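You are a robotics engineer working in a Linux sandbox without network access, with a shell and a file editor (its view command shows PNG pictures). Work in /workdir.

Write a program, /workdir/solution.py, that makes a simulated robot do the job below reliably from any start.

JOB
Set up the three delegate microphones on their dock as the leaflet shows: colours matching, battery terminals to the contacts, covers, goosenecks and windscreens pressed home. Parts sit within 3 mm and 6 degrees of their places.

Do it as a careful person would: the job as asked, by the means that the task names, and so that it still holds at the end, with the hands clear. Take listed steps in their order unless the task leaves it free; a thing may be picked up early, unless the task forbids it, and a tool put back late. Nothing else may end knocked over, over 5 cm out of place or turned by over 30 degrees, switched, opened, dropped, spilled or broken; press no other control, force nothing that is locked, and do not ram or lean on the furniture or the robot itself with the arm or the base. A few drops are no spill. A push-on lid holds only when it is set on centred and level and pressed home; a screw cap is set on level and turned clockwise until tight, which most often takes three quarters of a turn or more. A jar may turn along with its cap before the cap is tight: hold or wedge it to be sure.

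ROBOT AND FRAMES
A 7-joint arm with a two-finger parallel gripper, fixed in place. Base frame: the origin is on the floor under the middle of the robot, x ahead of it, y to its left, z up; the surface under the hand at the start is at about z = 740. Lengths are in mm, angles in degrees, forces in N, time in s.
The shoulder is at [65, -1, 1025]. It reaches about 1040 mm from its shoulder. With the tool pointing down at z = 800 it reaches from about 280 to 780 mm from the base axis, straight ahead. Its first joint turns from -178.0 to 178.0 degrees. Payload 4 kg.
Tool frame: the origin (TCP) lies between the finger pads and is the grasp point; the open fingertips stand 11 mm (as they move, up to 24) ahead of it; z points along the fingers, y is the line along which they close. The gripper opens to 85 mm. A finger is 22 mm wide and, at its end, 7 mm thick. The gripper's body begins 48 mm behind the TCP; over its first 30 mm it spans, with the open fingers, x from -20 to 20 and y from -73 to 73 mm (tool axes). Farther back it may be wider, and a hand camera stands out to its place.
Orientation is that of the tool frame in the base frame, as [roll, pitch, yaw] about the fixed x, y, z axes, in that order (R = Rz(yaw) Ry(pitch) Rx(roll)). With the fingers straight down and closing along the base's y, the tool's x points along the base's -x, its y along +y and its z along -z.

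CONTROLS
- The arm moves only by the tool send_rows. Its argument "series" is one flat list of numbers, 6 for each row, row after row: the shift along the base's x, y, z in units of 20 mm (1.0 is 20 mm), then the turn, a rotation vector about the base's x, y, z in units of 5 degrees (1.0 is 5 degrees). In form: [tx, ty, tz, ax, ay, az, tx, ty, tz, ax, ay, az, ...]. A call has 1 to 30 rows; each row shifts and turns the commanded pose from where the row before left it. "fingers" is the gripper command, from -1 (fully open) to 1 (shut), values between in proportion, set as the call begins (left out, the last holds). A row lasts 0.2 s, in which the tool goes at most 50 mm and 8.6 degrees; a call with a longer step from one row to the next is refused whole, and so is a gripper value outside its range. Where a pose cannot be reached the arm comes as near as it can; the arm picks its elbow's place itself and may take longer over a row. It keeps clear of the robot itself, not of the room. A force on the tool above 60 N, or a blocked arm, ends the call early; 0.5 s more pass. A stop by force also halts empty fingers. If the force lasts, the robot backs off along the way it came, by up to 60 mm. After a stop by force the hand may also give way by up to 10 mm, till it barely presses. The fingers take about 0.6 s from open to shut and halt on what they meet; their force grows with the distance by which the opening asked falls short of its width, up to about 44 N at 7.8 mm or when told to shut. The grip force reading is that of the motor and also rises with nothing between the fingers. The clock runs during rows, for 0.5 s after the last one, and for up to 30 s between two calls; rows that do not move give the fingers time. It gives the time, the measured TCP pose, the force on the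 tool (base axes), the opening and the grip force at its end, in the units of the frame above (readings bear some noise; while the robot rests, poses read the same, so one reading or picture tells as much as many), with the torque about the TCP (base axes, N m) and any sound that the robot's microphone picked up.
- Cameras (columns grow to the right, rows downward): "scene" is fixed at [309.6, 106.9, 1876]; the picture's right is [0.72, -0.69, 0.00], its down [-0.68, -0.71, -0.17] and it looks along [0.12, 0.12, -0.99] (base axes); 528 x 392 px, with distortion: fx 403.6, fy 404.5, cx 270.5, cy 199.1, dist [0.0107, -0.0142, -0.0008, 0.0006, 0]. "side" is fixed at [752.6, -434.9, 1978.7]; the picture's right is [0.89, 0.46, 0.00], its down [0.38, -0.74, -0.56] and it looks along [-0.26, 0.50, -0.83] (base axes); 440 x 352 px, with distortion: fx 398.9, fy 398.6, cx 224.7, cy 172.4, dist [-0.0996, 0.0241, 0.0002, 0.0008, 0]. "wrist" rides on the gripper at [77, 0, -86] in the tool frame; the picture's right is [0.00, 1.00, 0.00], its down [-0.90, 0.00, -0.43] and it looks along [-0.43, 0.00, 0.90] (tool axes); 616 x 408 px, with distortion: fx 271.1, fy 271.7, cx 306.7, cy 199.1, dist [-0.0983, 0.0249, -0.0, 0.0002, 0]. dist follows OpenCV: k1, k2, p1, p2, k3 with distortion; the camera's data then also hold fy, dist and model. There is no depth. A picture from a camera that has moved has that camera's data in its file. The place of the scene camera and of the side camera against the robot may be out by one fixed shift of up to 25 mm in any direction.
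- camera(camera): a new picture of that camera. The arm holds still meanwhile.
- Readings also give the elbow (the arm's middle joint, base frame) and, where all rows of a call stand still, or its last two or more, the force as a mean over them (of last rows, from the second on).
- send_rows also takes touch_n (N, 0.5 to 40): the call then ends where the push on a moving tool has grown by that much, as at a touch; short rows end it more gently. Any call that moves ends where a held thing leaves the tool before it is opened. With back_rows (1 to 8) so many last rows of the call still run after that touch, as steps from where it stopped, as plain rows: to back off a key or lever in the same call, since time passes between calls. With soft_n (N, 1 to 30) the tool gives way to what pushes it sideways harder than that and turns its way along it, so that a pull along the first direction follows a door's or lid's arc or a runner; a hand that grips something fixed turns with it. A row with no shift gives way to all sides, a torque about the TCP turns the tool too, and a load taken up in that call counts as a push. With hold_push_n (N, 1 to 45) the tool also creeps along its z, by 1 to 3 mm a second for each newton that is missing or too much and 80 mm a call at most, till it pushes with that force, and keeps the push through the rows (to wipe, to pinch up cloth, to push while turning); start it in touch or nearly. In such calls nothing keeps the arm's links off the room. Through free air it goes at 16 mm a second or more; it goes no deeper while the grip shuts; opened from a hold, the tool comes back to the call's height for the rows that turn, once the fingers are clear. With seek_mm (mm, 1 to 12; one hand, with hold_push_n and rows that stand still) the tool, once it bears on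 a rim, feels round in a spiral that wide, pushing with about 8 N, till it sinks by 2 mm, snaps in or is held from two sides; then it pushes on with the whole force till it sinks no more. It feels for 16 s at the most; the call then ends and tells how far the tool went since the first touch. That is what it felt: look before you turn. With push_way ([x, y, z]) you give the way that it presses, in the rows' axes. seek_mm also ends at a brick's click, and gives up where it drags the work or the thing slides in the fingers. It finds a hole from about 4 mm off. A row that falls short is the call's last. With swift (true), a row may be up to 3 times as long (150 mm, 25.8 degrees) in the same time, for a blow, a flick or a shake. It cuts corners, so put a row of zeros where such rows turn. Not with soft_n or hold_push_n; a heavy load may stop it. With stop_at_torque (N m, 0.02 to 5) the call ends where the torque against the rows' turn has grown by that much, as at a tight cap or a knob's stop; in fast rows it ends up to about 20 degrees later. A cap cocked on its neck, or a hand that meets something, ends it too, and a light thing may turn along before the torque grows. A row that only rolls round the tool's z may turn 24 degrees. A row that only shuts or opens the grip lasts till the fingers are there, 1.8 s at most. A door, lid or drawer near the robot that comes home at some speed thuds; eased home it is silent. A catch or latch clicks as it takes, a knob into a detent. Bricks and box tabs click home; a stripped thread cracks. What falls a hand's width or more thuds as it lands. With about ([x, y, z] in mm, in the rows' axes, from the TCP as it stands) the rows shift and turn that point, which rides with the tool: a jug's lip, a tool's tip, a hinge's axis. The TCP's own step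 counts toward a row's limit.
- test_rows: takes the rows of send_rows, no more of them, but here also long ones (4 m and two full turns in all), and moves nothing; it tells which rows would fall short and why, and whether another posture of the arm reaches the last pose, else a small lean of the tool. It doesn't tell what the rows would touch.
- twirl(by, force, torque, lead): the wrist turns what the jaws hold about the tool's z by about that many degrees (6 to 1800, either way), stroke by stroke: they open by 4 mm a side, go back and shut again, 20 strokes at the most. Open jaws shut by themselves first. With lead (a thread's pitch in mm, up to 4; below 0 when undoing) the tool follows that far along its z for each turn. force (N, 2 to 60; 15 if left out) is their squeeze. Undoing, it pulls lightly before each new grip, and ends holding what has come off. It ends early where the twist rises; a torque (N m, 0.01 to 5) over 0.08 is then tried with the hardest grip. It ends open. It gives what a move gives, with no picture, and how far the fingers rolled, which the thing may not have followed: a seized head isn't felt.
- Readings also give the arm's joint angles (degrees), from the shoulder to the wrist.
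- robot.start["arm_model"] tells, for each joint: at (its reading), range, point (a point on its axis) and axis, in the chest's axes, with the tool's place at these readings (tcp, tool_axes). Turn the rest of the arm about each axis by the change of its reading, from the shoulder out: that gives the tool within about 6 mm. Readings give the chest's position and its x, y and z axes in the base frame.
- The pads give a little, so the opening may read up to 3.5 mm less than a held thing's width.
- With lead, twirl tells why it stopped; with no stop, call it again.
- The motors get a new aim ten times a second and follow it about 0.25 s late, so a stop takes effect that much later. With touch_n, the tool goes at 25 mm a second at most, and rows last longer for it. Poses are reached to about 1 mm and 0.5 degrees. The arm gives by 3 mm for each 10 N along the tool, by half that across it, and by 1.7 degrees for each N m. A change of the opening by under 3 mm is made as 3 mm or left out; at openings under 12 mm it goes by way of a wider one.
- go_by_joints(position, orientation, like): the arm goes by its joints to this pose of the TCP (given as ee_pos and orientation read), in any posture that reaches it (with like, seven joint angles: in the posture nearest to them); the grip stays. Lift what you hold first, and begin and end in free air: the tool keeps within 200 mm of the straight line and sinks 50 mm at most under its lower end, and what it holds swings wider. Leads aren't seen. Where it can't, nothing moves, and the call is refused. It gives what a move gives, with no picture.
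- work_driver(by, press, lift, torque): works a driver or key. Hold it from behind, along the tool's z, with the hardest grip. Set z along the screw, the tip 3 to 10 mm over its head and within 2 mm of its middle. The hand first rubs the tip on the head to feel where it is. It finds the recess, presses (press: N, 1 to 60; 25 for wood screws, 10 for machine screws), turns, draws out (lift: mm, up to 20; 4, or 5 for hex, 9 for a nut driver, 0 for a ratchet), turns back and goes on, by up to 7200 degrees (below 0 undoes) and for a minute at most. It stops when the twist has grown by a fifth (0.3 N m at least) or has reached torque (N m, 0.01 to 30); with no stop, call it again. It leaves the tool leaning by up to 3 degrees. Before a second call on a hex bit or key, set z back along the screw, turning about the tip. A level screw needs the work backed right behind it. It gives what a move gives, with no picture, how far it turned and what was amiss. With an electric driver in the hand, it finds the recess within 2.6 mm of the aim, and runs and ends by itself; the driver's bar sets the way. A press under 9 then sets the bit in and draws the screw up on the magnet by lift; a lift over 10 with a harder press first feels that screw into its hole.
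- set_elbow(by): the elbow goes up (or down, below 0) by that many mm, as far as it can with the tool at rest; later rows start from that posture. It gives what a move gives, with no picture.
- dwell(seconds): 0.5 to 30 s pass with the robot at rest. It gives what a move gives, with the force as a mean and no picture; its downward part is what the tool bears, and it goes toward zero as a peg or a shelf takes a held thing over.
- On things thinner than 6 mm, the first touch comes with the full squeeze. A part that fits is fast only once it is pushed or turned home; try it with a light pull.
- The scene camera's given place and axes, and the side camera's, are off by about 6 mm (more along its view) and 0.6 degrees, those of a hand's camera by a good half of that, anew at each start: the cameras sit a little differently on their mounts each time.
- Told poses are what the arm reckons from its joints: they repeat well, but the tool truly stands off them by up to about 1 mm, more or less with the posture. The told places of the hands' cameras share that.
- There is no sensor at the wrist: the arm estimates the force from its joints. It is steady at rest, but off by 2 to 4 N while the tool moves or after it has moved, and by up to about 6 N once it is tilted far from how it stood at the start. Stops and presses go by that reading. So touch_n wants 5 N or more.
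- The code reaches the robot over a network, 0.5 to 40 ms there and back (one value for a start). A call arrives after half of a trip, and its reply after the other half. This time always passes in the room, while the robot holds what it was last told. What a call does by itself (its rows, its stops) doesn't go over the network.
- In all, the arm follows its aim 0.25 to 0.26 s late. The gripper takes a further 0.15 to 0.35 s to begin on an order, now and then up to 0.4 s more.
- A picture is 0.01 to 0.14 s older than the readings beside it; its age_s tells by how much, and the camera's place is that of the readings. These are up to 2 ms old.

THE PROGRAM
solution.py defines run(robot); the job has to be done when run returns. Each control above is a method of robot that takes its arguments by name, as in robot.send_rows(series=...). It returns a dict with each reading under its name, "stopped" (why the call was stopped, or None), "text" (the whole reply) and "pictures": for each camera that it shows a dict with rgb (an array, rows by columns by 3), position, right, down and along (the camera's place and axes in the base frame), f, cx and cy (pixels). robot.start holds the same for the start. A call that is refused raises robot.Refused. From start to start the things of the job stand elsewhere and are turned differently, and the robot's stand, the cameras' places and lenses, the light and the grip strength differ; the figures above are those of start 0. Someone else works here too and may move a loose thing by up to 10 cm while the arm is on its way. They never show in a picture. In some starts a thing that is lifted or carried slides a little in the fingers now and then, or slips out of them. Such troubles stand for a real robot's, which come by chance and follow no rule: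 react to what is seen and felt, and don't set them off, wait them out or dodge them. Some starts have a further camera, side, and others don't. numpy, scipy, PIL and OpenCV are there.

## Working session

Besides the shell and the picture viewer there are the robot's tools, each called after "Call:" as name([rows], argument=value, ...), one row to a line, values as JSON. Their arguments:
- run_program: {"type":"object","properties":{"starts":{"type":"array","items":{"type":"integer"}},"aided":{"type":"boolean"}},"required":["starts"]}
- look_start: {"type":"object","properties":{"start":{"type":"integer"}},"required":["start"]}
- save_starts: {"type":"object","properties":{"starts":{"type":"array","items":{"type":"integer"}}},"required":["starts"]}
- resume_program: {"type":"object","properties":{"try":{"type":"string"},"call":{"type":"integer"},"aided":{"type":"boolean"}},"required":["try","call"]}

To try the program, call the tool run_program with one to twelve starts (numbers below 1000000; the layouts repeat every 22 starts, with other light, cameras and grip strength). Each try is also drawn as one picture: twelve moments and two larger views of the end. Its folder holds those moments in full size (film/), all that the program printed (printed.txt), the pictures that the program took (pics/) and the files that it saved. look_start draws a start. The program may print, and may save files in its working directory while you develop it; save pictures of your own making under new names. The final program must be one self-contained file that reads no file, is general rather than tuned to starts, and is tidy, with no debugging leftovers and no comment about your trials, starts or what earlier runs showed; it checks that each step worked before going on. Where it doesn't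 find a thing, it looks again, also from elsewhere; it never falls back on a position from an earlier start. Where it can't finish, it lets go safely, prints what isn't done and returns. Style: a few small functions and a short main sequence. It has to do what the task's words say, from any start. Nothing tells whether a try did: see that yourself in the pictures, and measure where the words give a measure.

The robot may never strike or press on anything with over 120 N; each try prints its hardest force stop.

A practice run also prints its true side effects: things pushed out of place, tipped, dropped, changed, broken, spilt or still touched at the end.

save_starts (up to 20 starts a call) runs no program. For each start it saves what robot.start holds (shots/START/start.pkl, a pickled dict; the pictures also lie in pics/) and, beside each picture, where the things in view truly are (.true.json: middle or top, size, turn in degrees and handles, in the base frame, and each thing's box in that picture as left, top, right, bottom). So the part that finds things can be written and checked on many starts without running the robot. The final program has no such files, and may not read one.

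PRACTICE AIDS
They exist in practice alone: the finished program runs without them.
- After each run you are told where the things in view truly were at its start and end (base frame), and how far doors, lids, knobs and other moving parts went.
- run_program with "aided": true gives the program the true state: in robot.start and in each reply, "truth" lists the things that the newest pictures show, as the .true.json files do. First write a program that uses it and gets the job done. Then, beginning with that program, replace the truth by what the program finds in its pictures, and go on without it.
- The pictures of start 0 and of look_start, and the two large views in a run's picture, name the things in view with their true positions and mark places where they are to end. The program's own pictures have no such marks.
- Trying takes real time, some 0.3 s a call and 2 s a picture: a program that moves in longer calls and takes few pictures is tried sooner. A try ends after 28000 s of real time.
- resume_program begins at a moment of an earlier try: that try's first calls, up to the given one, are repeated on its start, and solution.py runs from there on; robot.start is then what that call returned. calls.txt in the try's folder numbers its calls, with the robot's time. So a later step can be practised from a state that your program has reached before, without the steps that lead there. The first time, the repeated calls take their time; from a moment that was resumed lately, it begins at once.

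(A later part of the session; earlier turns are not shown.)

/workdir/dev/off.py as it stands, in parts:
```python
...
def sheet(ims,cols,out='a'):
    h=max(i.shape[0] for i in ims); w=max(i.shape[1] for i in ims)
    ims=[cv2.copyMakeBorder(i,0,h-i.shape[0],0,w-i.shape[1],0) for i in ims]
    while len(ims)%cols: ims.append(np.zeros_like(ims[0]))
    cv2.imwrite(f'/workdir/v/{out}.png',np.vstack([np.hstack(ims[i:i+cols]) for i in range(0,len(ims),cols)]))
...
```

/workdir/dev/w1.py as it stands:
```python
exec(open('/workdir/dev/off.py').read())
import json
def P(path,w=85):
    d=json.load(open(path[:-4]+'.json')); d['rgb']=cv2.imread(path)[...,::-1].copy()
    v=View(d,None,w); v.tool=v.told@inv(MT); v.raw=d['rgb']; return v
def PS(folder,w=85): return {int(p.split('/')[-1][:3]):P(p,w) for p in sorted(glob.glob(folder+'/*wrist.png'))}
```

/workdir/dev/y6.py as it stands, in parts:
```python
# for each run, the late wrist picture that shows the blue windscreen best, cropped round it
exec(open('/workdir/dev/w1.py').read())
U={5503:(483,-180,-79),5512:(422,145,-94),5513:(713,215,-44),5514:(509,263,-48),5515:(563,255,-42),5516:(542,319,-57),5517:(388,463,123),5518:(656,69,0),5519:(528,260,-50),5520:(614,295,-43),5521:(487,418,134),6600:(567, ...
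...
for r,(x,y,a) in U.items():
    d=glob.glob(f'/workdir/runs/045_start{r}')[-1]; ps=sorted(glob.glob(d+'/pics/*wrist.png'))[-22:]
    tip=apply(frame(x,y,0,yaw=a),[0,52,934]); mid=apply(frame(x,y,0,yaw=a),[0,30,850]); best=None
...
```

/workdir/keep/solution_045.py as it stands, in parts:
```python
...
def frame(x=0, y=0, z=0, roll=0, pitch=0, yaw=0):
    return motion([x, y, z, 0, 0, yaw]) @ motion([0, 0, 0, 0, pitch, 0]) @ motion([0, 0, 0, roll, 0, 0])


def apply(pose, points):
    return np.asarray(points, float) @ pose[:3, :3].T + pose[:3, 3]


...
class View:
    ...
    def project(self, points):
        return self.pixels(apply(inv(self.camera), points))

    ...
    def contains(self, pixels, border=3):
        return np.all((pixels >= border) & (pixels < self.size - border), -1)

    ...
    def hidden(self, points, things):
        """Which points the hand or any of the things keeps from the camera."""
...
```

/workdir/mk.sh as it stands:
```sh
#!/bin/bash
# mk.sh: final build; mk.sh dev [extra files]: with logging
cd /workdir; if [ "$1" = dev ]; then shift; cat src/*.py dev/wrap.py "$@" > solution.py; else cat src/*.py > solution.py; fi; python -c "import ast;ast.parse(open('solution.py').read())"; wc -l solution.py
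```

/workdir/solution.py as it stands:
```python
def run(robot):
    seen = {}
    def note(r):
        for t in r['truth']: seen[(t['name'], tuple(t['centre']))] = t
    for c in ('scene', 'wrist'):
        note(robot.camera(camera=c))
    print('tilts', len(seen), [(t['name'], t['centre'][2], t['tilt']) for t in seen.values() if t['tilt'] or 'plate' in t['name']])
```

Call:
resume_program(try="045_start5521", call=581, aided=true)

```text
start 5521: the program ran to its end; ended at 1112 s after 2 calls; force stops 0; side effects: none; picture: runs/048_start5521/film.png
truly, at the start (base frame, mm): charging dock middle [556.0, 352.0, 751.0], turned 134.0 degrees; delegate unit middle [357.0, 455.0, 758.0], turned -43.0 degrees; block battery middle [455.0, 84.0, 749.0], turned 56.0 degrees; name plate middle [764.0, 76.0, 778.0], turned -54.0 degrees; delegate unit middle [232.0, 682.0, 758.0], turned -143.0 degrees; block battery middle [498.0, 200.0, 749.0], turned -72.0 degrees; name plate middle [684.0, 185.0, 778.0], turned -54.0 degrees; delegate unit middle [337.0, 551.0, 758.0], turned -46.0 degrees; block battery middle [434.0, 249.0, 749.0], turned 79.0 degrees; name plate middle [724.0, 131.0, 778.0], turned -54.0 degrees; battery cover middle [197.0, 562.0, 747.0], turned -121.0 degrees; gooseneck middle [775.0, 168.0, 837.0], turned 36.0 degrees; foam windscreen middle [584.0, 49.0, 753.0], turned 123.0 degrees; battery cover middle [129.0, 461.0, 747.0], turned 53.0 degrees; gooseneck middle [815.0, 113.0, 837.0], turned 36.0 degrees; foam windscreen middle [666.0, 28.0, 753.0], turned -82.0 degrees
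truly, at the end (base frame, mm): charging dock middle [556.0, 353.0, 751.0], turned 134.0 degrees; delegate unit middle [621.0, 282.0, 772.0], turned 134.0 degrees; block battery middle [485.0, 418.0, 776.0], turned 134.0 degrees; name plate middle [665.0, 323.0, 798.0], turned 134.0 degrees; delegate unit middle [554.0, 350.0, 772.0], turned 134.0 degrees; block battery middle [619.0, 279.0, 776.0], turned 134.0 degrees; name plate middle [597.0, 391.0, 798.0], turned 134.0 degrees; delegate unit middle [487.0, 418.0, 772.0], turned 134.0 degrees; block battery middle [552.0, 348.0, 776.0], turned 135.0 degrees; name plate middle [532.0, 459.0, 798.0], turned 133.0 degrees; battery cover middle [619.0, 280.0, 793.0], turned 134.0 degrees; gooseneck middle [583.0, 245.0, 857.0], turned 49.0 degrees; foam windscreen middle [583.0, 245.0, 934.0], turned -110.0 degrees; battery cover middle [553.0, 348.0, 793.0], turned -46.0 degrees; gooseneck middle [517.0, 314.0, 857.0], turned 62.0 degrees; foam windscreen middle [517.0, 314.0, 934.0], turned 121.0 degrees
tilts 16 [('name plate', 798.0, 0), ('name plate', 798.0, 0), ('name plate', 798.0, 0)]
```

```bash
cd /workdir && ./mk.sh && cmp solution.py keep/solution_045.py && echo restored
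```

```text
1713 solution.py
restored
```

Call:
run_program(starts=[6601,6602,6603,6604,6605,6606,6607,6608,6609,6610,6611])

```text
start 6601: the program ran to its end; ended at 920 s after 513 calls; force stops 0; side effects: none; picture: runs/049_start6601/film.png
truly, at the start (base frame, mm): charging dock middle [518.0, 275.0, 751.0], turned -49.0 degrees; delegate unit middle [407.0, 482.0, 758.0], turned -46.0 degrees; block battery middle [530.0, -37.0, 749.0], turned 10.0 degrees; name plate middle [757.0, 15.0, 778.0], turned -52.0 degrees; delegate unit middle [238.0, 664.0, 758.0], turned -127.0 degrees; block battery middle [306.0, 280.0, 749.0], turned 68.0 degrees; name plate middle [672.0, 122.0, 778.0], turned -52.0 degrees; delegate unit middle [320.0, 518.0, 758.0], turned -42.0 degrees; block battery middle [509.0, 482.0, 749.0], turned 134.0 degrees; name plate middle [714.0, 69.0, 778.0], turned -52.0 degrees; battery cover middle [205.0, 553.0, 747.0], turned -1.0 degrees; gooseneck middle [764.0, 108.0, 837.0], turned 38.0 degrees; foam windscreen middle [596.0, 73.0, 753.0], turned -151.0 degrees; battery cover middle [194.0, 288.0, 747.0], turned 130.0 degrees; gooseneck middle [806.0, 55.0, 837.0], turned 38.0 degrees; foam windscreen middle [432.0, 146.0, 753.0], turned 74.0 degrees
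truly, at the end (base frame, mm): charging dock middle [518.0, 275.0, 751.0], turned -49.0 degrees; delegate unit middle [460.0, 350.0, 772.0], turned -49.0 degrees; block battery middle [584.0, 209.0, 776.0], turned -49.0 degrees; name plate middle [414.0, 311.0, 798.0], turned -49.0 degrees; delegate unit middle [520.0, 278.0, 772.0], turned -49.0 degrees; block battery middle [522.0, 279.0, 776.0], turned -49.0 degrees; name plate middle [474.0, 239.0, 798.0], turned -50.0 degrees; delegate unit middle [583.0, 207.0, 772.0], turned -49.0 degrees; block battery middle [462.0, 352.0, 776.0], turned -50.0 degrees; name plate middle [537.0, 168.0, 798.0], turned -49.0 degrees; battery cover middle [462.0, 351.0, 793.0], turned -50.0 degrees; gooseneck middle [500.0, 384.0, 857.0], turned 81.0 degrees; foam windscreen middle [500.0, 384.0, 934.0], turned 167.0 degrees; battery cover middle [522.0, 279.0, 793.0], turned 130.0 degrees; gooseneck middle [560.0, 312.0, 857.0], turned 64.0 degrees; foam windscreen middle [560.0, 312.0, 934.0], turned -118.0 degrees
cover (green): it slipped in the fingers
cover (green): the fingers did not close on it
All three microphones are set up.

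start 6602: the program ran to its end; ended at 971 s after 521 calls; force stops 0; side effects: none; picture: runs/049_start6602/film.png
truly, at the start (base frame, mm): charging dock middle [505.0, 51.0, 751.0], turned -90.0 degrees; delegate unit middle [539.0, 264.0, 758.0], turned 89.0 degrees; block battery middle [639.0, 95.0, 749.0], turned -16.0 degrees; name plate middle [473.0, -282.0, 778.0], turned -90.0 degrees; delegate unit middle [475.0, 487.0, 758.0], turned 22.0 degrees; block battery middle [377.0, -226.0, 749.0], turned 173.0 degrees; name plate middle [474.0, -146.0, 778.0], turned -90.0 degrees; delegate unit middle [542.0, 351.0, 758.0], turned -91.0 degrees; block battery middle [368.0, 221.0, 749.0], turned 136.0 degrees; name plate middle [473.0, -214.0, 778.0], turned -90.0 degrees; battery cover middle [370.0, 480.0, 747.0], turned -24.0 degrees; gooseneck middle [536.0, -215.0, 837.0], turned 0.0 degrees; foam windscreen middle [640.0, -393.0, 753.0], turned -61.0 degrees; battery cover middle [280.0, 189.0, 747.0], turned 30.0 degrees; gooseneck middle [536.0, -283.0, 837.0], turned 0.0 degrees; foam windscreen middle [291.0, 109.0, 753.0], turned 139.0 degrees
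truly, at the end (base frame, mm): charging dock middle [505.0, 51.0, 751.0], turned -90.0 degrees; delegate unit middle [511.0, 147.0, 772.0], turned -90.0 degrees; block battery middle [511.0, 52.0, 776.0], turned -90.0 degrees; name plate middle [452.0, 147.0, 798.0], turned -90.0 degrees; delegate unit middle [511.0, 51.0, 772.0], turned -90.0 degrees; block battery middle [512.0, -43.0, 776.0], turned -89.0 degrees; name plate middle [450.0, 52.0, 798.0], turned 90.0 degrees; delegate unit middle [511.0, -43.0, 772.0], turned -90.0 degrees; block battery middle [512.0, 147.0, 776.0], turned -90.0 degrees; name plate middle [451.0, -43.0, 798.0], turned -89.0 degrees; battery cover middle [513.0, 147.0, 793.0], turned -90.0 degrees; gooseneck middle [563.0, 147.0, 857.0], turned 36.0 degrees; foam windscreen middle [563.0, 147.0, 934.0], turned 126.0 degrees; battery cover middle [513.0, 51.0, 793.0], turned -90.0 degrees; gooseneck middle [563.0, 51.0, 857.0], turned 84.0 degrees; foam windscreen middle [563.0, 51.0, 934.0], turned 137.0 degrees
cover (blue): it slipped in the fingers
plate (green): it slipped in the fingers
All three microphones are set up.

start 6603: the program ran to its end; ended at 889 s after 484 calls; force stops 0; side effects: none; picture: runs/049_start6603/film.png
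truly, at the start (base frame, mm): charging dock middle [461.0, -88.0, 751.0], turned -79.0 degrees; delegate unit middle [534.0, 124.0, 758.0], turned -85.0 degrees; block battery middle [306.0, -26.0, 749.0], turned 149.0 degrees; name plate middle [573.0, -494.0, 778.0], turned -68.0 degrees; delegate unit middle [598.0, 393.0, 758.0], turned -63.0 degrees; block battery middle [618.0, -23.0, 749.0], turned -49.0 degrees; name plate middle [522.0, -368.0, 778.0], turned -68.0 degrees; delegate unit middle [602.0, 236.0, 758.0], turned -65.0 degrees; block battery middle [306.0, 179.0, 749.0], turned 133.0 degrees; name plate middle [547.0, -431.0, 778.0], turned -68.0 degrees; battery cover middle [442.0, 352.0, 747.0], turned 2.0 degrees; gooseneck middle [606.0, -407.0, 837.0], turned 22.0 degrees; foam windscreen middle [329.0, -324.0, 753.0], turned 142.0 degrees; battery cover middle [340.0, 342.0, 747.0], turned -104.0 degrees; gooseneck middle [632.0, -470.0, 837.0], turned 22.0 degrees; foam windscreen middle [417.0, -326.0, 753.0], turned 164.0 degrees
truly, at the end (base frame, mm): charging dock middle [461.0, -88.0, 751.0], turned -79.0 degrees; delegate unit middle [449.0, 7.0, 772.0], turned -79.0 degrees; block battery middle [467.0, -87.0, 776.0], turned -79.0 degrees; name plate middle [390.0, -5.0, 798.0], turned -79.0 degrees; delegate unit middle [466.0, -87.0, 772.0], turned -79.0 degrees; block battery middle [452.0, 7.0, 776.0], turned -79.0 degrees; name plate middle [407.0, -98.0, 798.0], turned -79.0 degrees; delegate unit middle [482.0, -180.0, 772.0], turned -79.0 degrees; block battery middle [485.0, -180.0, 776.0], turned -80.0 degrees; name plate middle [423.0, -190.0, 798.0], turned -79.0 degrees; battery cover middle [451.0, 7.0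, 793.0], turned -79.0 degrees; gooseneck middle [500.0, 17.0, 857.0], turned 49.0 degrees; foam windscreen middle [500.0, 17.0, 934.0], turned 106.0 degrees; battery cover middle [468.0, -87.0, 793.0], turned -79.0 degrees; gooseneck middle [518.0, -78.0, 857.0], turned 73.0 degrees; foam windscreen middle [518.0, -78.0, 934.0], turned -123.0 degrees
All three microphones are set up.

start 6604: the program ran to its end; ended at 1005 s after 558 calls; force stops 0; side effects: none; picture: runs/049_start6604/film.png
truly, at the start (base frame, mm): charging dock middle [515.0, -111.0, 751.0], turned -84.0 degrees; delegate unit middle [479.0, 121.0, 758.0], turned -98.0 degrees; block battery middle [333.0, -213.0, 749.0], turned 67.0 degrees; name plate middle [528.0, -480.0, 778.0], turned -109.0 degrees; delegate unit middle [702.0, 245.0, 758.0], turned -81.0 degrees; block battery middle [335.0, -90.0, 749.0], turned 173.0 degrees; name plate middle [573.0, -352.0, 778.0], turned -109.0 degrees; delegate unit middle [513.0, 246.0, 758.0], turned -76.0 degrees; block battery middle [377.0, -359.0, 749.0], turned -72.0 degrees; name plate middle [550.0, -416.0, 778.0], turned -109.0 degrees; battery cover middle [357.0, 290.0, 747.0], turned 57.0 degrees; gooseneck middle [610.0, -437.0, 837.0], turned -19.0 degrees; foam windscreen middle [317.0, -317.0, 753.0], turned -172.0 degrees; battery cover middle [349.0, 168.0, 747.0], turned 89.0 degrees; gooseneck middle [587.0, -501.0, 837.0], turned -19.0 degrees; foam windscreen middle [270.0, -120.0, 753.0], turned 121.0 degrees
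truly, at the end (base frame, mm): charging dock middle [515.0, -111.0, 751.0], turned -84.0 degrees; delegate unit middle [509.0, -17.0, 772.0], turned -84.0 degrees; block battery middle [511.0, -17.0, 776.0], turned -84.0 degrees; name plate middle [449.0, -23.0, 798.0], turned -84.0 degrees; delegate unit middle [520.0, -110.0, 772.0], turned -84.0 degrees; block battery middle [532.0, -205.0, 776.0], turned -85.0 degrees; name plate middle [459.0, -118.0, 798.0], turned -84.0 degrees; delegate unit middle [530.0, -205.0, 772.0], turned -84.0 degrees; block battery middle [521.0, -111.0, 776.0], turned -84.0 degrees; name plate middle [470.0, -211.0, 798.0], turned -84.0 degrees; battery cover middle [511.0, -16.0, 793.0], turned 96.0 degrees; gooseneck middle [561.0, -11.0, 857.0], turned 27.0 degrees; foam windscreen middle [561.0, -11.0, 934.0], turned 115.0 degrees; battery cover middle [522.0, -110.0, 793.0], turned 96.0 degrees; gooseneck middle [571.0, -105.0, 857.0], turned 27.0 degrees; foam windscreen middle [571.0, -105.0, 934.0], turned -148.0 degrees
cover (blue): the fingers did not close on it
All three microphones are set up.

start 6605: the program ran to its end; ended at 947 s after 506 calls; force stops 0; side effects: none; picture: runs/049_start6605/film.png
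truly, at the start (base frame, mm): charging dock middle [398.0, 367.0, 751.0], turned 41.0 degrees; delegate unit middle [331.0, 566.0, 758.0], turned -51.0 degrees; block battery middle [353.0, 145.0, 749.0], turned -115.0 degrees; name plate middle [613.0, 126.0, 778.0], turned -28.0 degrees; delegate unit middle [108.0, 753.0, 758.0], turned -163.0 degrees; block battery middle [191.0, 403.0, 749.0], turned -147.0 degrees; name plate middle [493.0, 189.0, 778.0], turned -28.0 degrees; delegate unit middle [228.0, 645.0, 758.0], turned -59.0 degrees; block battery middle [242.0, 246.0, 749.0], turned -162.0 degrees; name plate middle [553.0, 157.0, 778.0], turned -28.0 degrees; battery cover middle [2.0, 489.0, 747.0], turned 135.0 degrees; gooseneck middle [583.0, 213.0, 837.0], turned 62.0 degrees; foam windscreen middle [480.0, 79.0, 753.0], turned -59.0 degrees; battery cover middle [101.0, 397.0, 747.0], turned -158.0 degrees; gooseneck middle [643.0, 181.0, 837.0], turned 62.0 degrees; foam windscreen middle [517.0, 21.0, 753.0], turned 139.0 degrees
truly, at the end (base frame, mm): charging dock middle [398.0, 367.0, 751.0], turned 41.0 degrees; delegate unit middle [323.0, 308.0, 772.0], turned 41.0 degrees; block battery middle [321.0, 311.0, 776.0], turned 40.0 degrees; name plate middle [362.0, 264.0, 798.0], turned 41.0 degrees; delegate unit middle [396.0, 371.0, 772.0], turned 41.0 degrees; block battery middle [466.0, 436.0, 776.0], turned 41.0 degrees; name plate middle [435.0, 326.0, 798.0], turned 41.0 degrees; delegate unit middle [467.0, 434.0, 772.0], turned 41.0 degrees; block battery middle [395.0, 373.0, 776.0], turned 41.0 degrees; name plate middle [507.0, 389.0, 798.0], turned 41.0 degrees; battery cover middle [321.0, 310.0, 793.0], turned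 -139.0 degrees; gooseneck middle [289.0, 348.0, 857.0], turned 88.0 degrees; foam windscreen middle [289.0, 348.0, 934.0], turned 169.0 degrees; battery cover middle [394.0, 373.0, 793.0], turned -139.0 degrees; gooseneck middle [362.0, 411.0, 857.0], turned 115.0 degrees; foam windscreen middle [362.0, 411.0, 934.0], turned -75.0 degrees
windscreen (green): it is not where it was
All three microphones are set up.

start 6606: the program ran to its end; ended at 818 s after 457 calls; force stops 0; side effects: none; picture: runs/049_start6606/film.png
truly, at the start (base frame, mm): charging dock middle [470.0, 330.0, 751.0], turned -49.0 degrees; delegate unit middle [300.0, 522.0, 758.0], turned -59.0 degrees; block battery middle [420.0, 140.0, 749.0], turned 105.0 degrees; name plate middle [761.0, 58.0, 778.0], turned -42.0 degrees; delegate unit middle [75.0, 513.0, 758.0], turned -1.0 degrees; block battery middle [566.0, 145.0, 749.0], turned -149.0 degrees; name plate middle [660.0, 149.0, 778.0], turned -42.0 degrees; delegate unit middle [172.0, 636.0, 758.0], turned -92.0 degrees; block battery middle [663.0, 340.0, 749.0], turned 137.0 degrees; name plate middle [710.0, 104.0, 778.0], turned -42.0 degrees; battery cover middle [451.0, 600.0, 747.0], turned 80.0 degrees; gooseneck middle [752.0, 151.0, 837.0], turned 48.0 degrees; foam windscreen middle [576.0, 33.0, 753.0], turned -86.0 degrees; battery cover middle [166.0, 429.0, 747.0], turned -69.0 degrees; gooseneck middle [803.0, 105.0, 837.0], turned 48.0 degrees; foam windscreen middle [360.0, 181.0, 753.0], turned -163.0 degrees
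truly, at the end (base frame, mm): charging dock middle [470.0, 330.0, 751.0], turned -49.0 degrees; delegate unit middle [412.0, 405.0, 772.0], turned -49.0 degrees; block battery middle [414.0, 406.0, 776.0], turned -48.0 degrees; name plate middle [366.0, 367.0, 798.0], turned -49.0 degrees; delegate unit middle [474.0, 334.0, 772.0], turned -49.0 degrees; block battery middle [539.0, 264.0, 776.0], turned -48.0 degrees; name plate middle [429.0, 296.0, 798.0], turned -49.0 degrees; delegate unit middle [536.0, 263.0, 772.0], turned -49.0 degrees; block battery middle [475.0, 335.0, 776.0], turned -48.0 degrees; name plate middle [491.0, 223.0, 798.0], turned -49.0 degrees; battery cover middle [414.0, 406.0, 793.0], turned 131.0 degrees; gooseneck middle [451.0, 439.0, 857.0], turned 80.0 degrees; foam windscreen middle [451.0, 439.0, 934.0], turned 168.0 degrees; battery cover middle [475.0, 336.0, 793.0], turned -49.0 degrees; gooseneck middle [513.0, 368.0, 857.0], turned 80.0 degrees; foam windscreen middle [513.0, 368.0, 934.0], turned -109.0 degrees
All three microphones are set up.

start 6607: the program ran to its end; ended at 917 s after 503 calls; force stops 0; side effects: none; picture: runs/049_start6607/film.png
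truly, at the start (base frame, mm): charging dock middle [540.0, -203.0, 751.0], turned -100.0 degrees; delegate unit middle [525.0, 11.0, 758.0], turned -96.0 degrees; block battery middle [336.0, -429.0, 749.0], turned 78.0 degrees; name plate middle [466.0, -568.0, 778.0], turned -91.0 degrees; delegate unit middle [694.0, 173.0, 758.0], turned -116.0 degrees; block battery middle [368.0, -276.0, 749.0], turned 2.0 degrees; name plate middle [469.0, -432.0, 778.0], turned -91.0 degrees; delegate unit middle [528.0, 115.0, 758.0], turned -95.0 degrees; block battery middle [295.0, -370.0, 749.0], turned 79.0 degrees; name plate middle [468.0, -500.0, 778.0], turned -91.0 degrees; battery cover middle [288.0, 96.0, 747.0], turned -73.0 degrees; gooseneck middle [531.0, -502.0, 837.0], turned -1.0 degrees; foam windscreen middle [323.0, -525.0, 753.0], turned 97.0 degrees; battery cover middle [344.0, 242.0, 747.0], turned -70.0 degrees; gooseneck middle [529.0, -570.0, 837.0], turned -1.0 degrees; foam windscreen middle [320.0, -613.0, 753.0], turned -58.0 degrees
truly, at the end (base frame, mm): charging dock middle [540.0, -203.0, 751.0], turned -100.0 degrees; delegate unit middle [560.0, -109.0, 772.0], turned -100.0 degrees; block battery middle [546.0, -204.0, 776.0], turned -99.0 degrees; name plate middle [501.0, -99.0, 798.0], turned -99.0 degrees; delegate unit middle [544.0, -203.0, 772.0], turned -99.0 degrees; block battery middle [563.0, -109.0, 776.0], turned -100.0 degrees; name plate middle [485.0, -193.0, 798.0], turned -99.0 degrees; delegate unit middle [530.0, -297.0, 772.0], turned -99.0 degrees; block battery middle [532.0, -298.0, 776.0], turned -99.0 degrees; name plate middle [471.0, -287.0, 798.0], turned -99.0 degrees; battery cover middle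 [562.0, -109.0, 793.0], turned -99.0 degrees; gooseneck middle [612.0, -117.0, 857.0], turned 50.0 degrees; foam windscreen middle [612.0, -117.0, 934.0], turned 101.0 degrees; battery cover middle [546.0, -203.0, 793.0], turned -99.0 degrees; gooseneck middle [595.0, -211.0, 857.0], turned 24.0 degrees; foam windscreen middle [595.0, -211.0, 934.0], turned -155.0 degrees
unit (green): it slipped in the fingers
unit (green): it slipped in the fingers
All three microphones are set up.

start 6608: the program ran to its end; ended at 1007 s after 539 calls; force stops 0; side effects: none; picture: runs/049_start6608/film.png
truly, at the start (base frame, mm): charging dock middle [519.0, 283.0, 751.0], turned -39.0 degrees; delegate unit middle [424.0, 496.0, 758.0], turned -46.0 degrees; block battery middle [478.0, 82.0, 749.0], turned 173.0 degrees; name plate middle [725.0, -23.0, 778.0], turned -59.0 degrees; delegate unit middle [199.0, 600.0, 758.0], turned -85.0 degrees; block battery middle [236.0, 363.0, 749.0], turned 163.0 degrees; name plate middle [655.0, 93.0, 778.0], turned -59.0 degrees; delegate unit middle [299.0, 491.0, 758.0], turned 137.0 degrees; block battery middle [546.0, 43.0, 749.0], turned -118.0 degrees; name plate middle [690.0, 35.0, 778.0], turned -59.0 degrees; battery cover middle [160.0, 426.0, 747.0], turned 151.0 degrees; gooseneck middle [744.0, 68.0, 837.0], turned 31.0 degrees; foam windscreen middle [677.0, -151.0, 753.0], turned -74.0 degrees; battery cover middle [157.0, 302.0, 747.0], turned -39.0 degrees; gooseneck middle [779.0, 9.0, 837.0], turned 31.0 degrees; foam windscreen middle [782.0, 175.0, 753.0], turned -110.0 degrees
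truly, at the end (base frame, mm): charging dock middle [519.0, 283.0, 751.0], turned -39.0 degrees; delegate unit middle [448.0, 346.0, 772.0], turned -39.0 degrees; block battery middle [524.0, 288.0, 776.0], turned -40.0 degrees; name plate middle [411.0, 300.0, 798.0], turned -38.0 degrees; delegate unit middle [523.0, 287.0, 772.0], turned -39.0 degrees; block battery middle [597.0, 228.0, 776.0], turned -39.0 degrees; name plate middle [485.0, 240.0, 798.0], turned -39.0 degrees; delegate unit middle [596.0, 226.0, 772.0], turned -39.0 degrees; block battery middle [449.0, 347.0, 776.0], turned -38.0 degrees; name plate middle [560.0, 180.0, 798.0], turned -39.0 degrees; battery cover middle [450.0, 348.0, 793.0], turned 141.0 degrees; gooseneck middle [481.0, 387.0, 857.0], turned 67.0 degrees; foam windscreen middle [481.0, 387.0, 934.0], turned 161.0 degrees; battery cover middle [524.0, 288.0, 793.0], turned -38.0 degrees; gooseneck middle [556.0, 327.0, 857.0], turned 66.0 degrees; foam windscreen middle [556.0, 327.0, 934.0], turned -98.0 degrees
unit (green): it slipped in the fingers
unit (green): it slipped in the fingers
gooseneck (blue): it slipped in the fingers
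All three microphones are set up.

start 6609: the program ran to its end; ended at 941 s after 507 calls; force stops 0; side effects: none; picture: runs/049_start6609/film.png
truly, at the start (base frame, mm): charging dock middle [528.0, 276.0, 751.0], turned -49.0 degrees; delegate unit middle [390.0, 425.0, 758.0], turned 131.0 degrees; block battery middle [592.0, 44.0, 749.0], turned -174.0 degrees; name plate middle [739.0, -5.0, 778.0], turned -50.0 degrees; delegate unit middle [113.0, 603.0, 758.0], turned -164.0 degrees; block battery middle [384.0, 208.0, 749.0], turned -97.0 degrees; name plate middle [653.0, 100.0, 778.0], turned -50.0 degrees; delegate unit middle [401.0, 626.0, 758.0], turned -33.0 degrees; block battery middle [192.0, 355.0, 749.0], turned 108.0 degrees; name plate middle [696.0, 47.0, 778.0], turned -50.0 degrees; battery cover middle [310.0, 269.0, 747.0], turned -54.0 degrees; gooseneck middle [745.0, 88.0, 837.0], turned 40.0 degrees; foam windscreen middle [479.0, 36.0, 753.0], turned -6.0 degrees; battery cover middle [206.0, 255.0, 747.0], turned 32.0 degrees; gooseneck middle [788.0, 35.0, 837.0], turned 40.0 degrees; foam windscreen middle [946.0, 168.0, 753.0], turned -75.0 degrees
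truly, at the end (base frame, mm): charging dock middle [528.0, 276.0, 751.0], turned -49.0 degrees; delegate unit middle [471.0, 352.0, 772.0], turned -49.0 degrees; block battery middle [598.0, 208.0, 776.0], turned -49.0 degrees; name plate middle [425.0, 313.0, 798.0], turned -50.0 degrees; delegate unit middle [532.0, 280.0, 772.0], turned -49.0 degrees; block battery middle [472.0, 352.0, 776.0], turned -50.0 degrees; name plate middle [487.0, 241.0, 798.0], turned -49.0 degrees; delegate unit middle [595.0, 207.0, 772.0], turned -49.0 degrees; block battery middle [534.0, 281.0, 776.0], turned -50.0 degrees; name plate middle [549.0, 169.0, 798.0], turned -49.0 degrees; battery cover middle [472.0, 353.0, 793.0], turned -49.0 degrees; gooseneck middle [510.0, 386.0, 857.0], turned 81.0 degrees; foam windscreen middle [510.0, 386.0, 934.0], turned 152.0 degrees; battery cover middle [534.0, 281.0, 793.0], turned -49.0 degrees; gooseneck middle [572.0, 314.0, 857.0], turned 62.0 degrees; foam windscreen middle [572.0, 314.0, 934.0], turned -134.0 degrees
battery (green): the fingers did not close on it
All three microphones are set up.

start 6610: the program ran to its end; ended at 1012 s after 545 calls; force stops 0; side effects: none; picture: runs/049_start6610/film.png
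truly, at the start (base frame, mm): charging dock middle [543.0, -147.0, 751.0], turned 92.0 degrees; delegate unit middle [586.0, 83.0, 758.0], turned -103.0 degrees; block battery middle [368.0, -509.0, 749.0], turned -106.0 degrees; name plate middle [477.0, -505.0, 778.0], turned -93.0 degrees; delegate unit middle [720.0, 301.0, 758.0], turned -105.0 degrees; block battery middle [384.0, -434.0, 749.0], turned -55.0 degrees; name plate middle [485.0, -370.0, 778.0], turned -93.0 degrees; delegate unit middle [546.0, 243.0, 758.0], turned -118.0 degrees; block battery middle [382.0, -299.0, 749.0], turned 78.0 degrees; name plate middle [481.0, -437.0, 778.0], turned -93.0 degrees; battery cover middle [416.0, 198.0, 747.0], turned -153.0 degrees; gooseneck middle [543.0, -441.0, 837.0], turned -3.0 degrees; foam windscreen middle [633.0, -444.0, 753.0], turned 2.0 degrees; battery cover middle [314.0, 155.0, 747.0], turned -137.0 degrees; gooseneck middle [539.0, -509.0, 837.0], turned -3.0 degrees; foam windscreen middle [352.0, -204.0, 753.0], turned 13.0 degrees
truly, at the end (base frame, mm): charging dock middle [543.0, -147.0, 751.0], turned 92.0 degrees; delegate unit middle [544.0, -242.0, 772.0], turned 92.0 degrees; block battery middle [538.0, -147.0, 776.0], turned 92.0 degrees; name plate middle [605.0, -240.0, 798.0], turned 92.0 degrees; delegate unit middle [540.0, -147.0, 772.0], turned 92.0 degrees; block battery middle [532.0, -53.0, 776.0], turned 93.0 degrees; name plate middle [600.0, -146.0, 798.0], turned 92.0 degrees; delegate unit middle [535.0, -53.0, 772.0], turned 92.0 degrees; block battery middle [542.0, -242.0, 776.0], turned 91.0 degrees; name plate middle [595.0, -51.0, 798.0], turned 92.0 degrees; battery cover middle [542.0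, -242.0, 793.0], turned 92.0 degrees; gooseneck middle [492.0, -244.0, 857.0], turned 26.0 degrees; foam windscreen middle [492.0, -244.0, 934.0], turned -144.0 degrees; battery cover middle [538.0, -147.0, 793.0], turned -88.0 degrees; gooseneck middle [488.0, -149.0, 857.0], turned 21.0 degrees; foam windscreen middle [488.0, -149.0, 934.0], turned -131.0 degrees
unit (green): it is not where it was
windscreen (red): it does not go in
All three microphones are set up.

start 6611: the program ran to its end; ended at 825 s after 456 calls; force stops 0; side effects: none; picture: runs/049_start6611/film.png
truly, at the start (base frame, mm): charging dock middle [446.0, -67.0, 751.0], turned -87.0 degrees; delegate unit middle [520.0, 133.0, 758.0], turned -95.0 degrees; block battery middle [588.0, -49.0, 749.0], turned -18.0 degrees; name plate middle [393.0, -414.0, 778.0], turned -114.0 degrees; delegate unit middle [522.0, 431.0, 758.0], turned -59.0 degrees; block battery middle [594.0, 25.0, 749.0], turned 78.0 degrees; name plate middle [448.0, -290.0, 778.0], turned -114.0 degrees; delegate unit middle [583.0, 274.0, 758.0], turned -71.0 degrees; block battery middle [296.0, -217.0, 749.0], turned -177.0 degrees; name plate middle [420.0, -352.0, 778.0], turned -114.0 degrees; battery cover middle [332.0, 273.0, 747.0], turned 179.0 degrees; gooseneck middle [478.0, -378.0, 837.0], turned -24.0 degrees; foam windscreen middle [280.0, -307.0, 753.0], turned -92.0 degrees; battery cover middle [321.0, 393.0, 747.0], turned 10.0 degrees; gooseneck middle [450.0, -440.0, 837.0], turned -24.0 degrees; foam windscreen middle [311.0, -56.0, 753.0], turned 53.0 degrees
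truly, at the end (base frame, mm): charging dock middle [446.0, -67.0, 751.0], turned -87.0 degrees; delegate unit middle [448.0, 28.0, 772.0], turned -87.0 degrees; block battery middle [454.0, -68.0, 776.0], turned -87.0 degrees; name plate middle [388.0, 26.0, 798.0], turned -87.0 degrees; delegate unit middle [451.0, -68.0, 772.0], turned -87.0 degrees; block battery middle [455.0, -163.0, 776.0], turned -87.0 degrees; name plate middle [391.0, -70.0, 798.0], turned -88.0 degrees; delegate unit middle [454.0, -162.0, 772.0], turned -87.0 degrees; block battery middle [450.0, 29.0, 776.0], turned -86.0 degrees; name plate middle [393.0, -165.0, 798.0], turned -87.0 degrees; battery cover middle [450.0, 29.0, 793.0], turned 93.0 degrees; gooseneck middle [500.0, 31.0, 857.0], turned 28.0 degrees; foam windscreen middle [500.0, 31.0, 934.0], turned 111.0 degrees; battery cover middle [453.0, -67.0, 793.0], turned -88.0 degrees; gooseneck middle [503.0, -65.0, 857.0], turned 10.0 degrees; foam windscreen middle [503.0, -65.0, 934.0], turned -152.0 degrees
All three microphones are set up.
```

```bash
cd /workdir && cat > dev/y7.py <<'EOF'
exec(open('/workdir/dev/w1.py').read())
U={6601:(583,207,-49),6602:(511,-43,-90),6603:(482,-180,-79),6604:(530,-205,-84),6605:(467,434,41),6606:(536,263,-49),6607:(530,-297,-99),6608:(596,226,-39),6609:(595,207,-49),6610:(535,-53,92),6611:(454,-162,-87),5521:(487,418,134)}
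ims=[]
for r,(x,y,a) in U.items():
    d=glob.glob(f'/workdir/runs/04[59]_start{r}')[-1]; ps=sorted(glob.glob(d+'/pics/*wrist.png'))[-22:]
    tip=apply(frame(x,y,0,yaw=a),[0,52,934]); mid=apply(frame(x,y,0,yaw=a),[0,30,850]); best=None
    for p in ps:
        v=P(p); q=v.project(np.array([tip,mid]))
        if v.contains(q,25).all() and not v.hidden(np.array([tip]),[]).any(): best=(p,v,q)
    if best is None:
        f=cv2.imread(d+'/film.png'); im=cv2.resize(f[:,:][600:,640:][100:360,190:450],(390,390),interpolation=cv2.INTER_CUBIC); cv2.putText(im,f'{r} end',(5,20),0,.6,(0,255,255),2); ims.append(im); continue
    p,v,q=best; c=np.clip(q.mean(0),130,v.size-130).astype(int); im=cv2.resize(v.raw[c[1]-130:c[1]+130,c[0]-130:c[0]+130,::-1],None,fx=1.5,fy=1.5,interpolation=cv2.INTER_CUBIC)
    cv2.circle(im,tuple(((q[0]-c+130)*1.5).astype(int).tolist()),3,(0,255,255),-1); cv2.putText(im,f'{r} '+p.split('/')[-1][:3],(5,20),0,.6,(0,255,255),2); ims.append(im)
sheet(ims,4)
EOF
OMP_NUM_THREADS=1 python dev/y7.py
grep -n -B6 -A2 "slipped in the fingers" solution.py
for k in "slipped" "did not close\|not where\|met something" "pushed out\|does not go in"; do echo "$k: $(grep -l "$k" runs/045_*/printed.txt runs/049_*/printed.txt | wc -l)"; done
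cmp solution.py keep/solution_045.py && echo same; grep -n "open(\|pickle\|truth\|imwrite\|import time" solution.py; awk 'length>120' solution.py | wc -l; python -m pyflakes solution.py 2>&1 | head -3
```

```text
1112-        self.snapped |= 'snap' in str(self.state.get('heard'))
1113-        if self.held:
1114-            self.hold(self.held, self.in_hand)
1115-            if self.opening < 1:
1116-                self.held = None
1117-            if not self.held or 'left the tool' in str(self.state['stopped']):
1118:                raise Trouble('it slipped in the fingers')
1119-        return not self.state['stopped']
1120-
slipped: 10
did not close\|not where\|met something: 11
pushed out\|does not go in: 2
same
0
python3.13: No module named pyflakes
```

View /workdir/v/a.png

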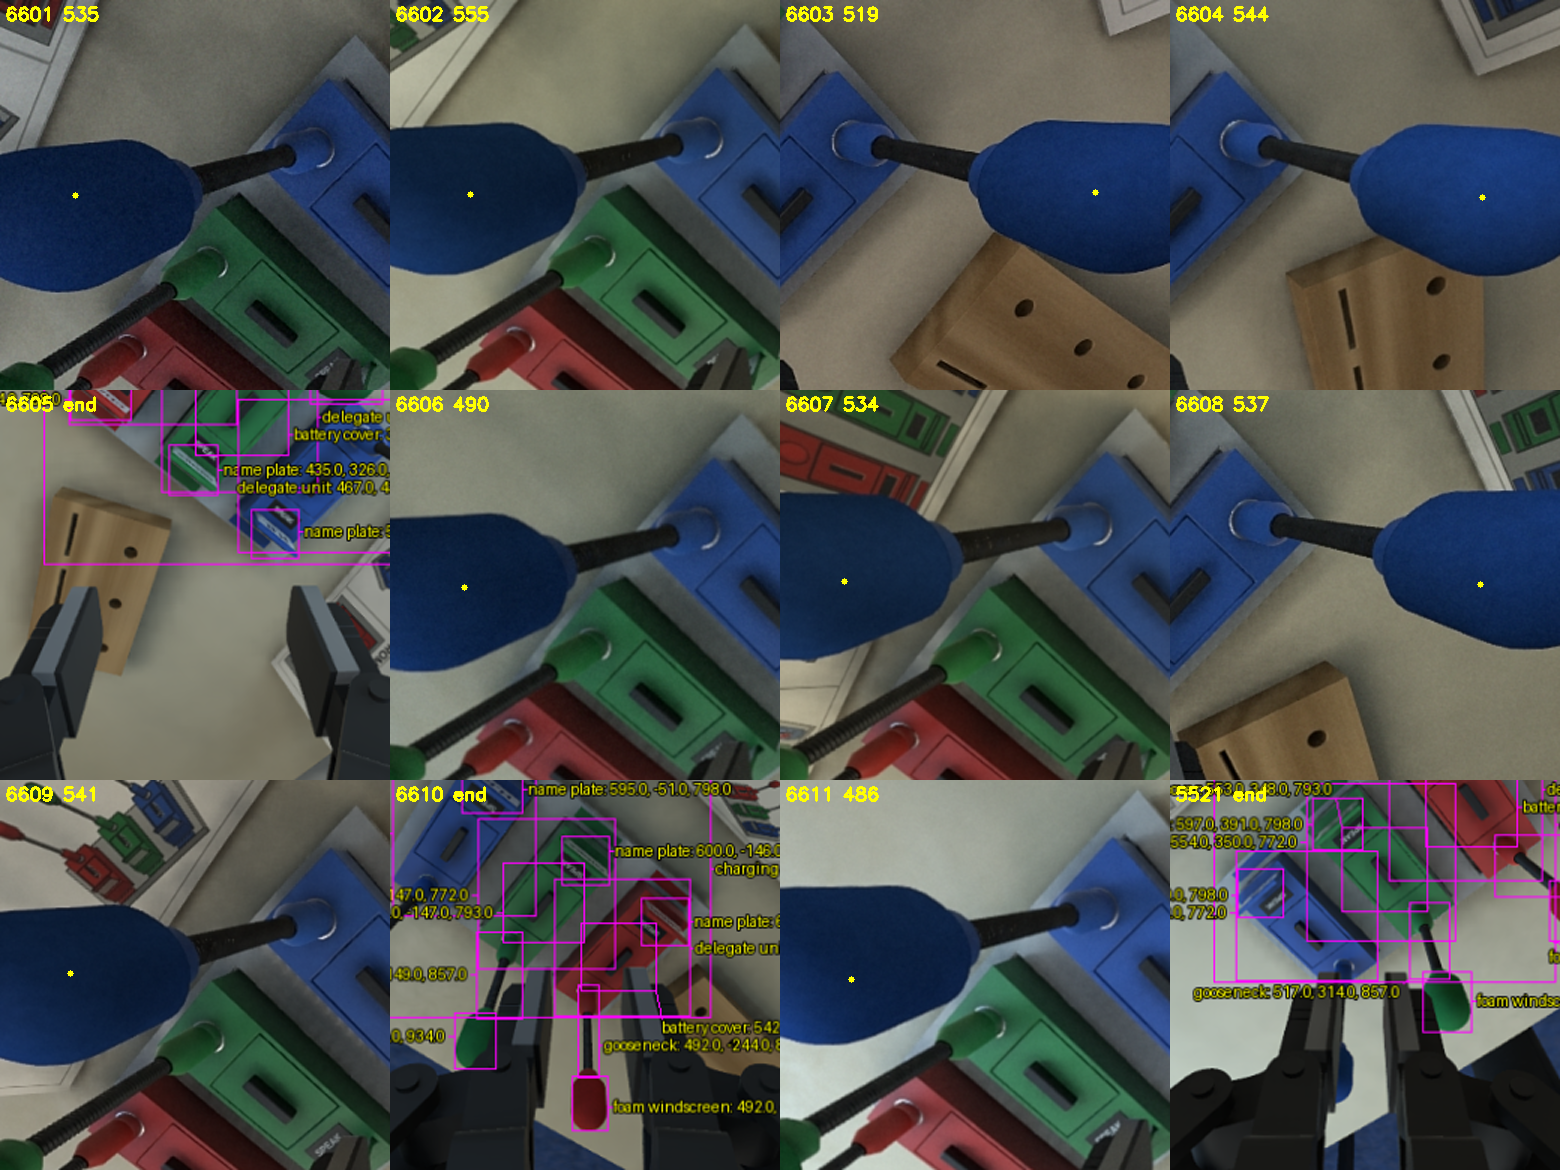

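```bash
cd /workdir && python - <<'EOF'
import cv2,numpy as np
ims=[cv2.imread(f'runs/049_start{r}/film.png')[600:,640:] for r in (6605,6610)]
cv2.imwrite('v/a.png',np.hstack([cv2.resize(i,None,fx=1.3,fy=1.3,interpolation=cv2.INTER_CUBIC) for i in ims]))
EOF
```

```text
(no output)
```

View /workdir/v/a.png

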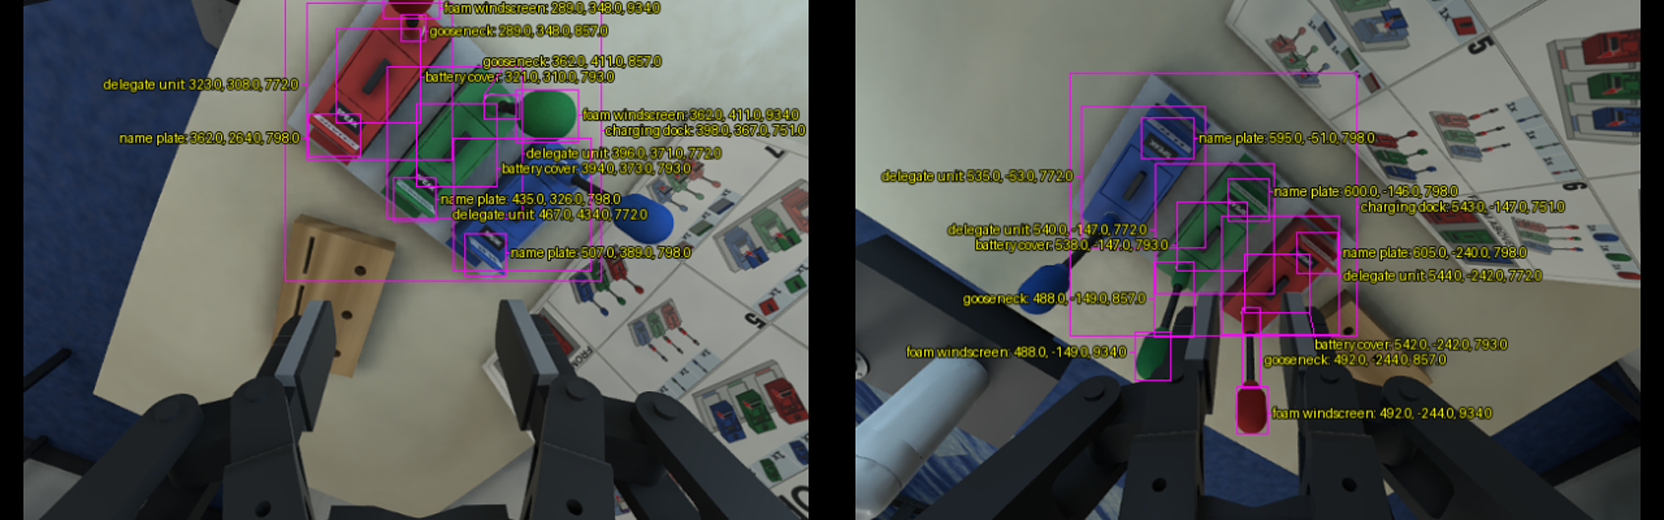

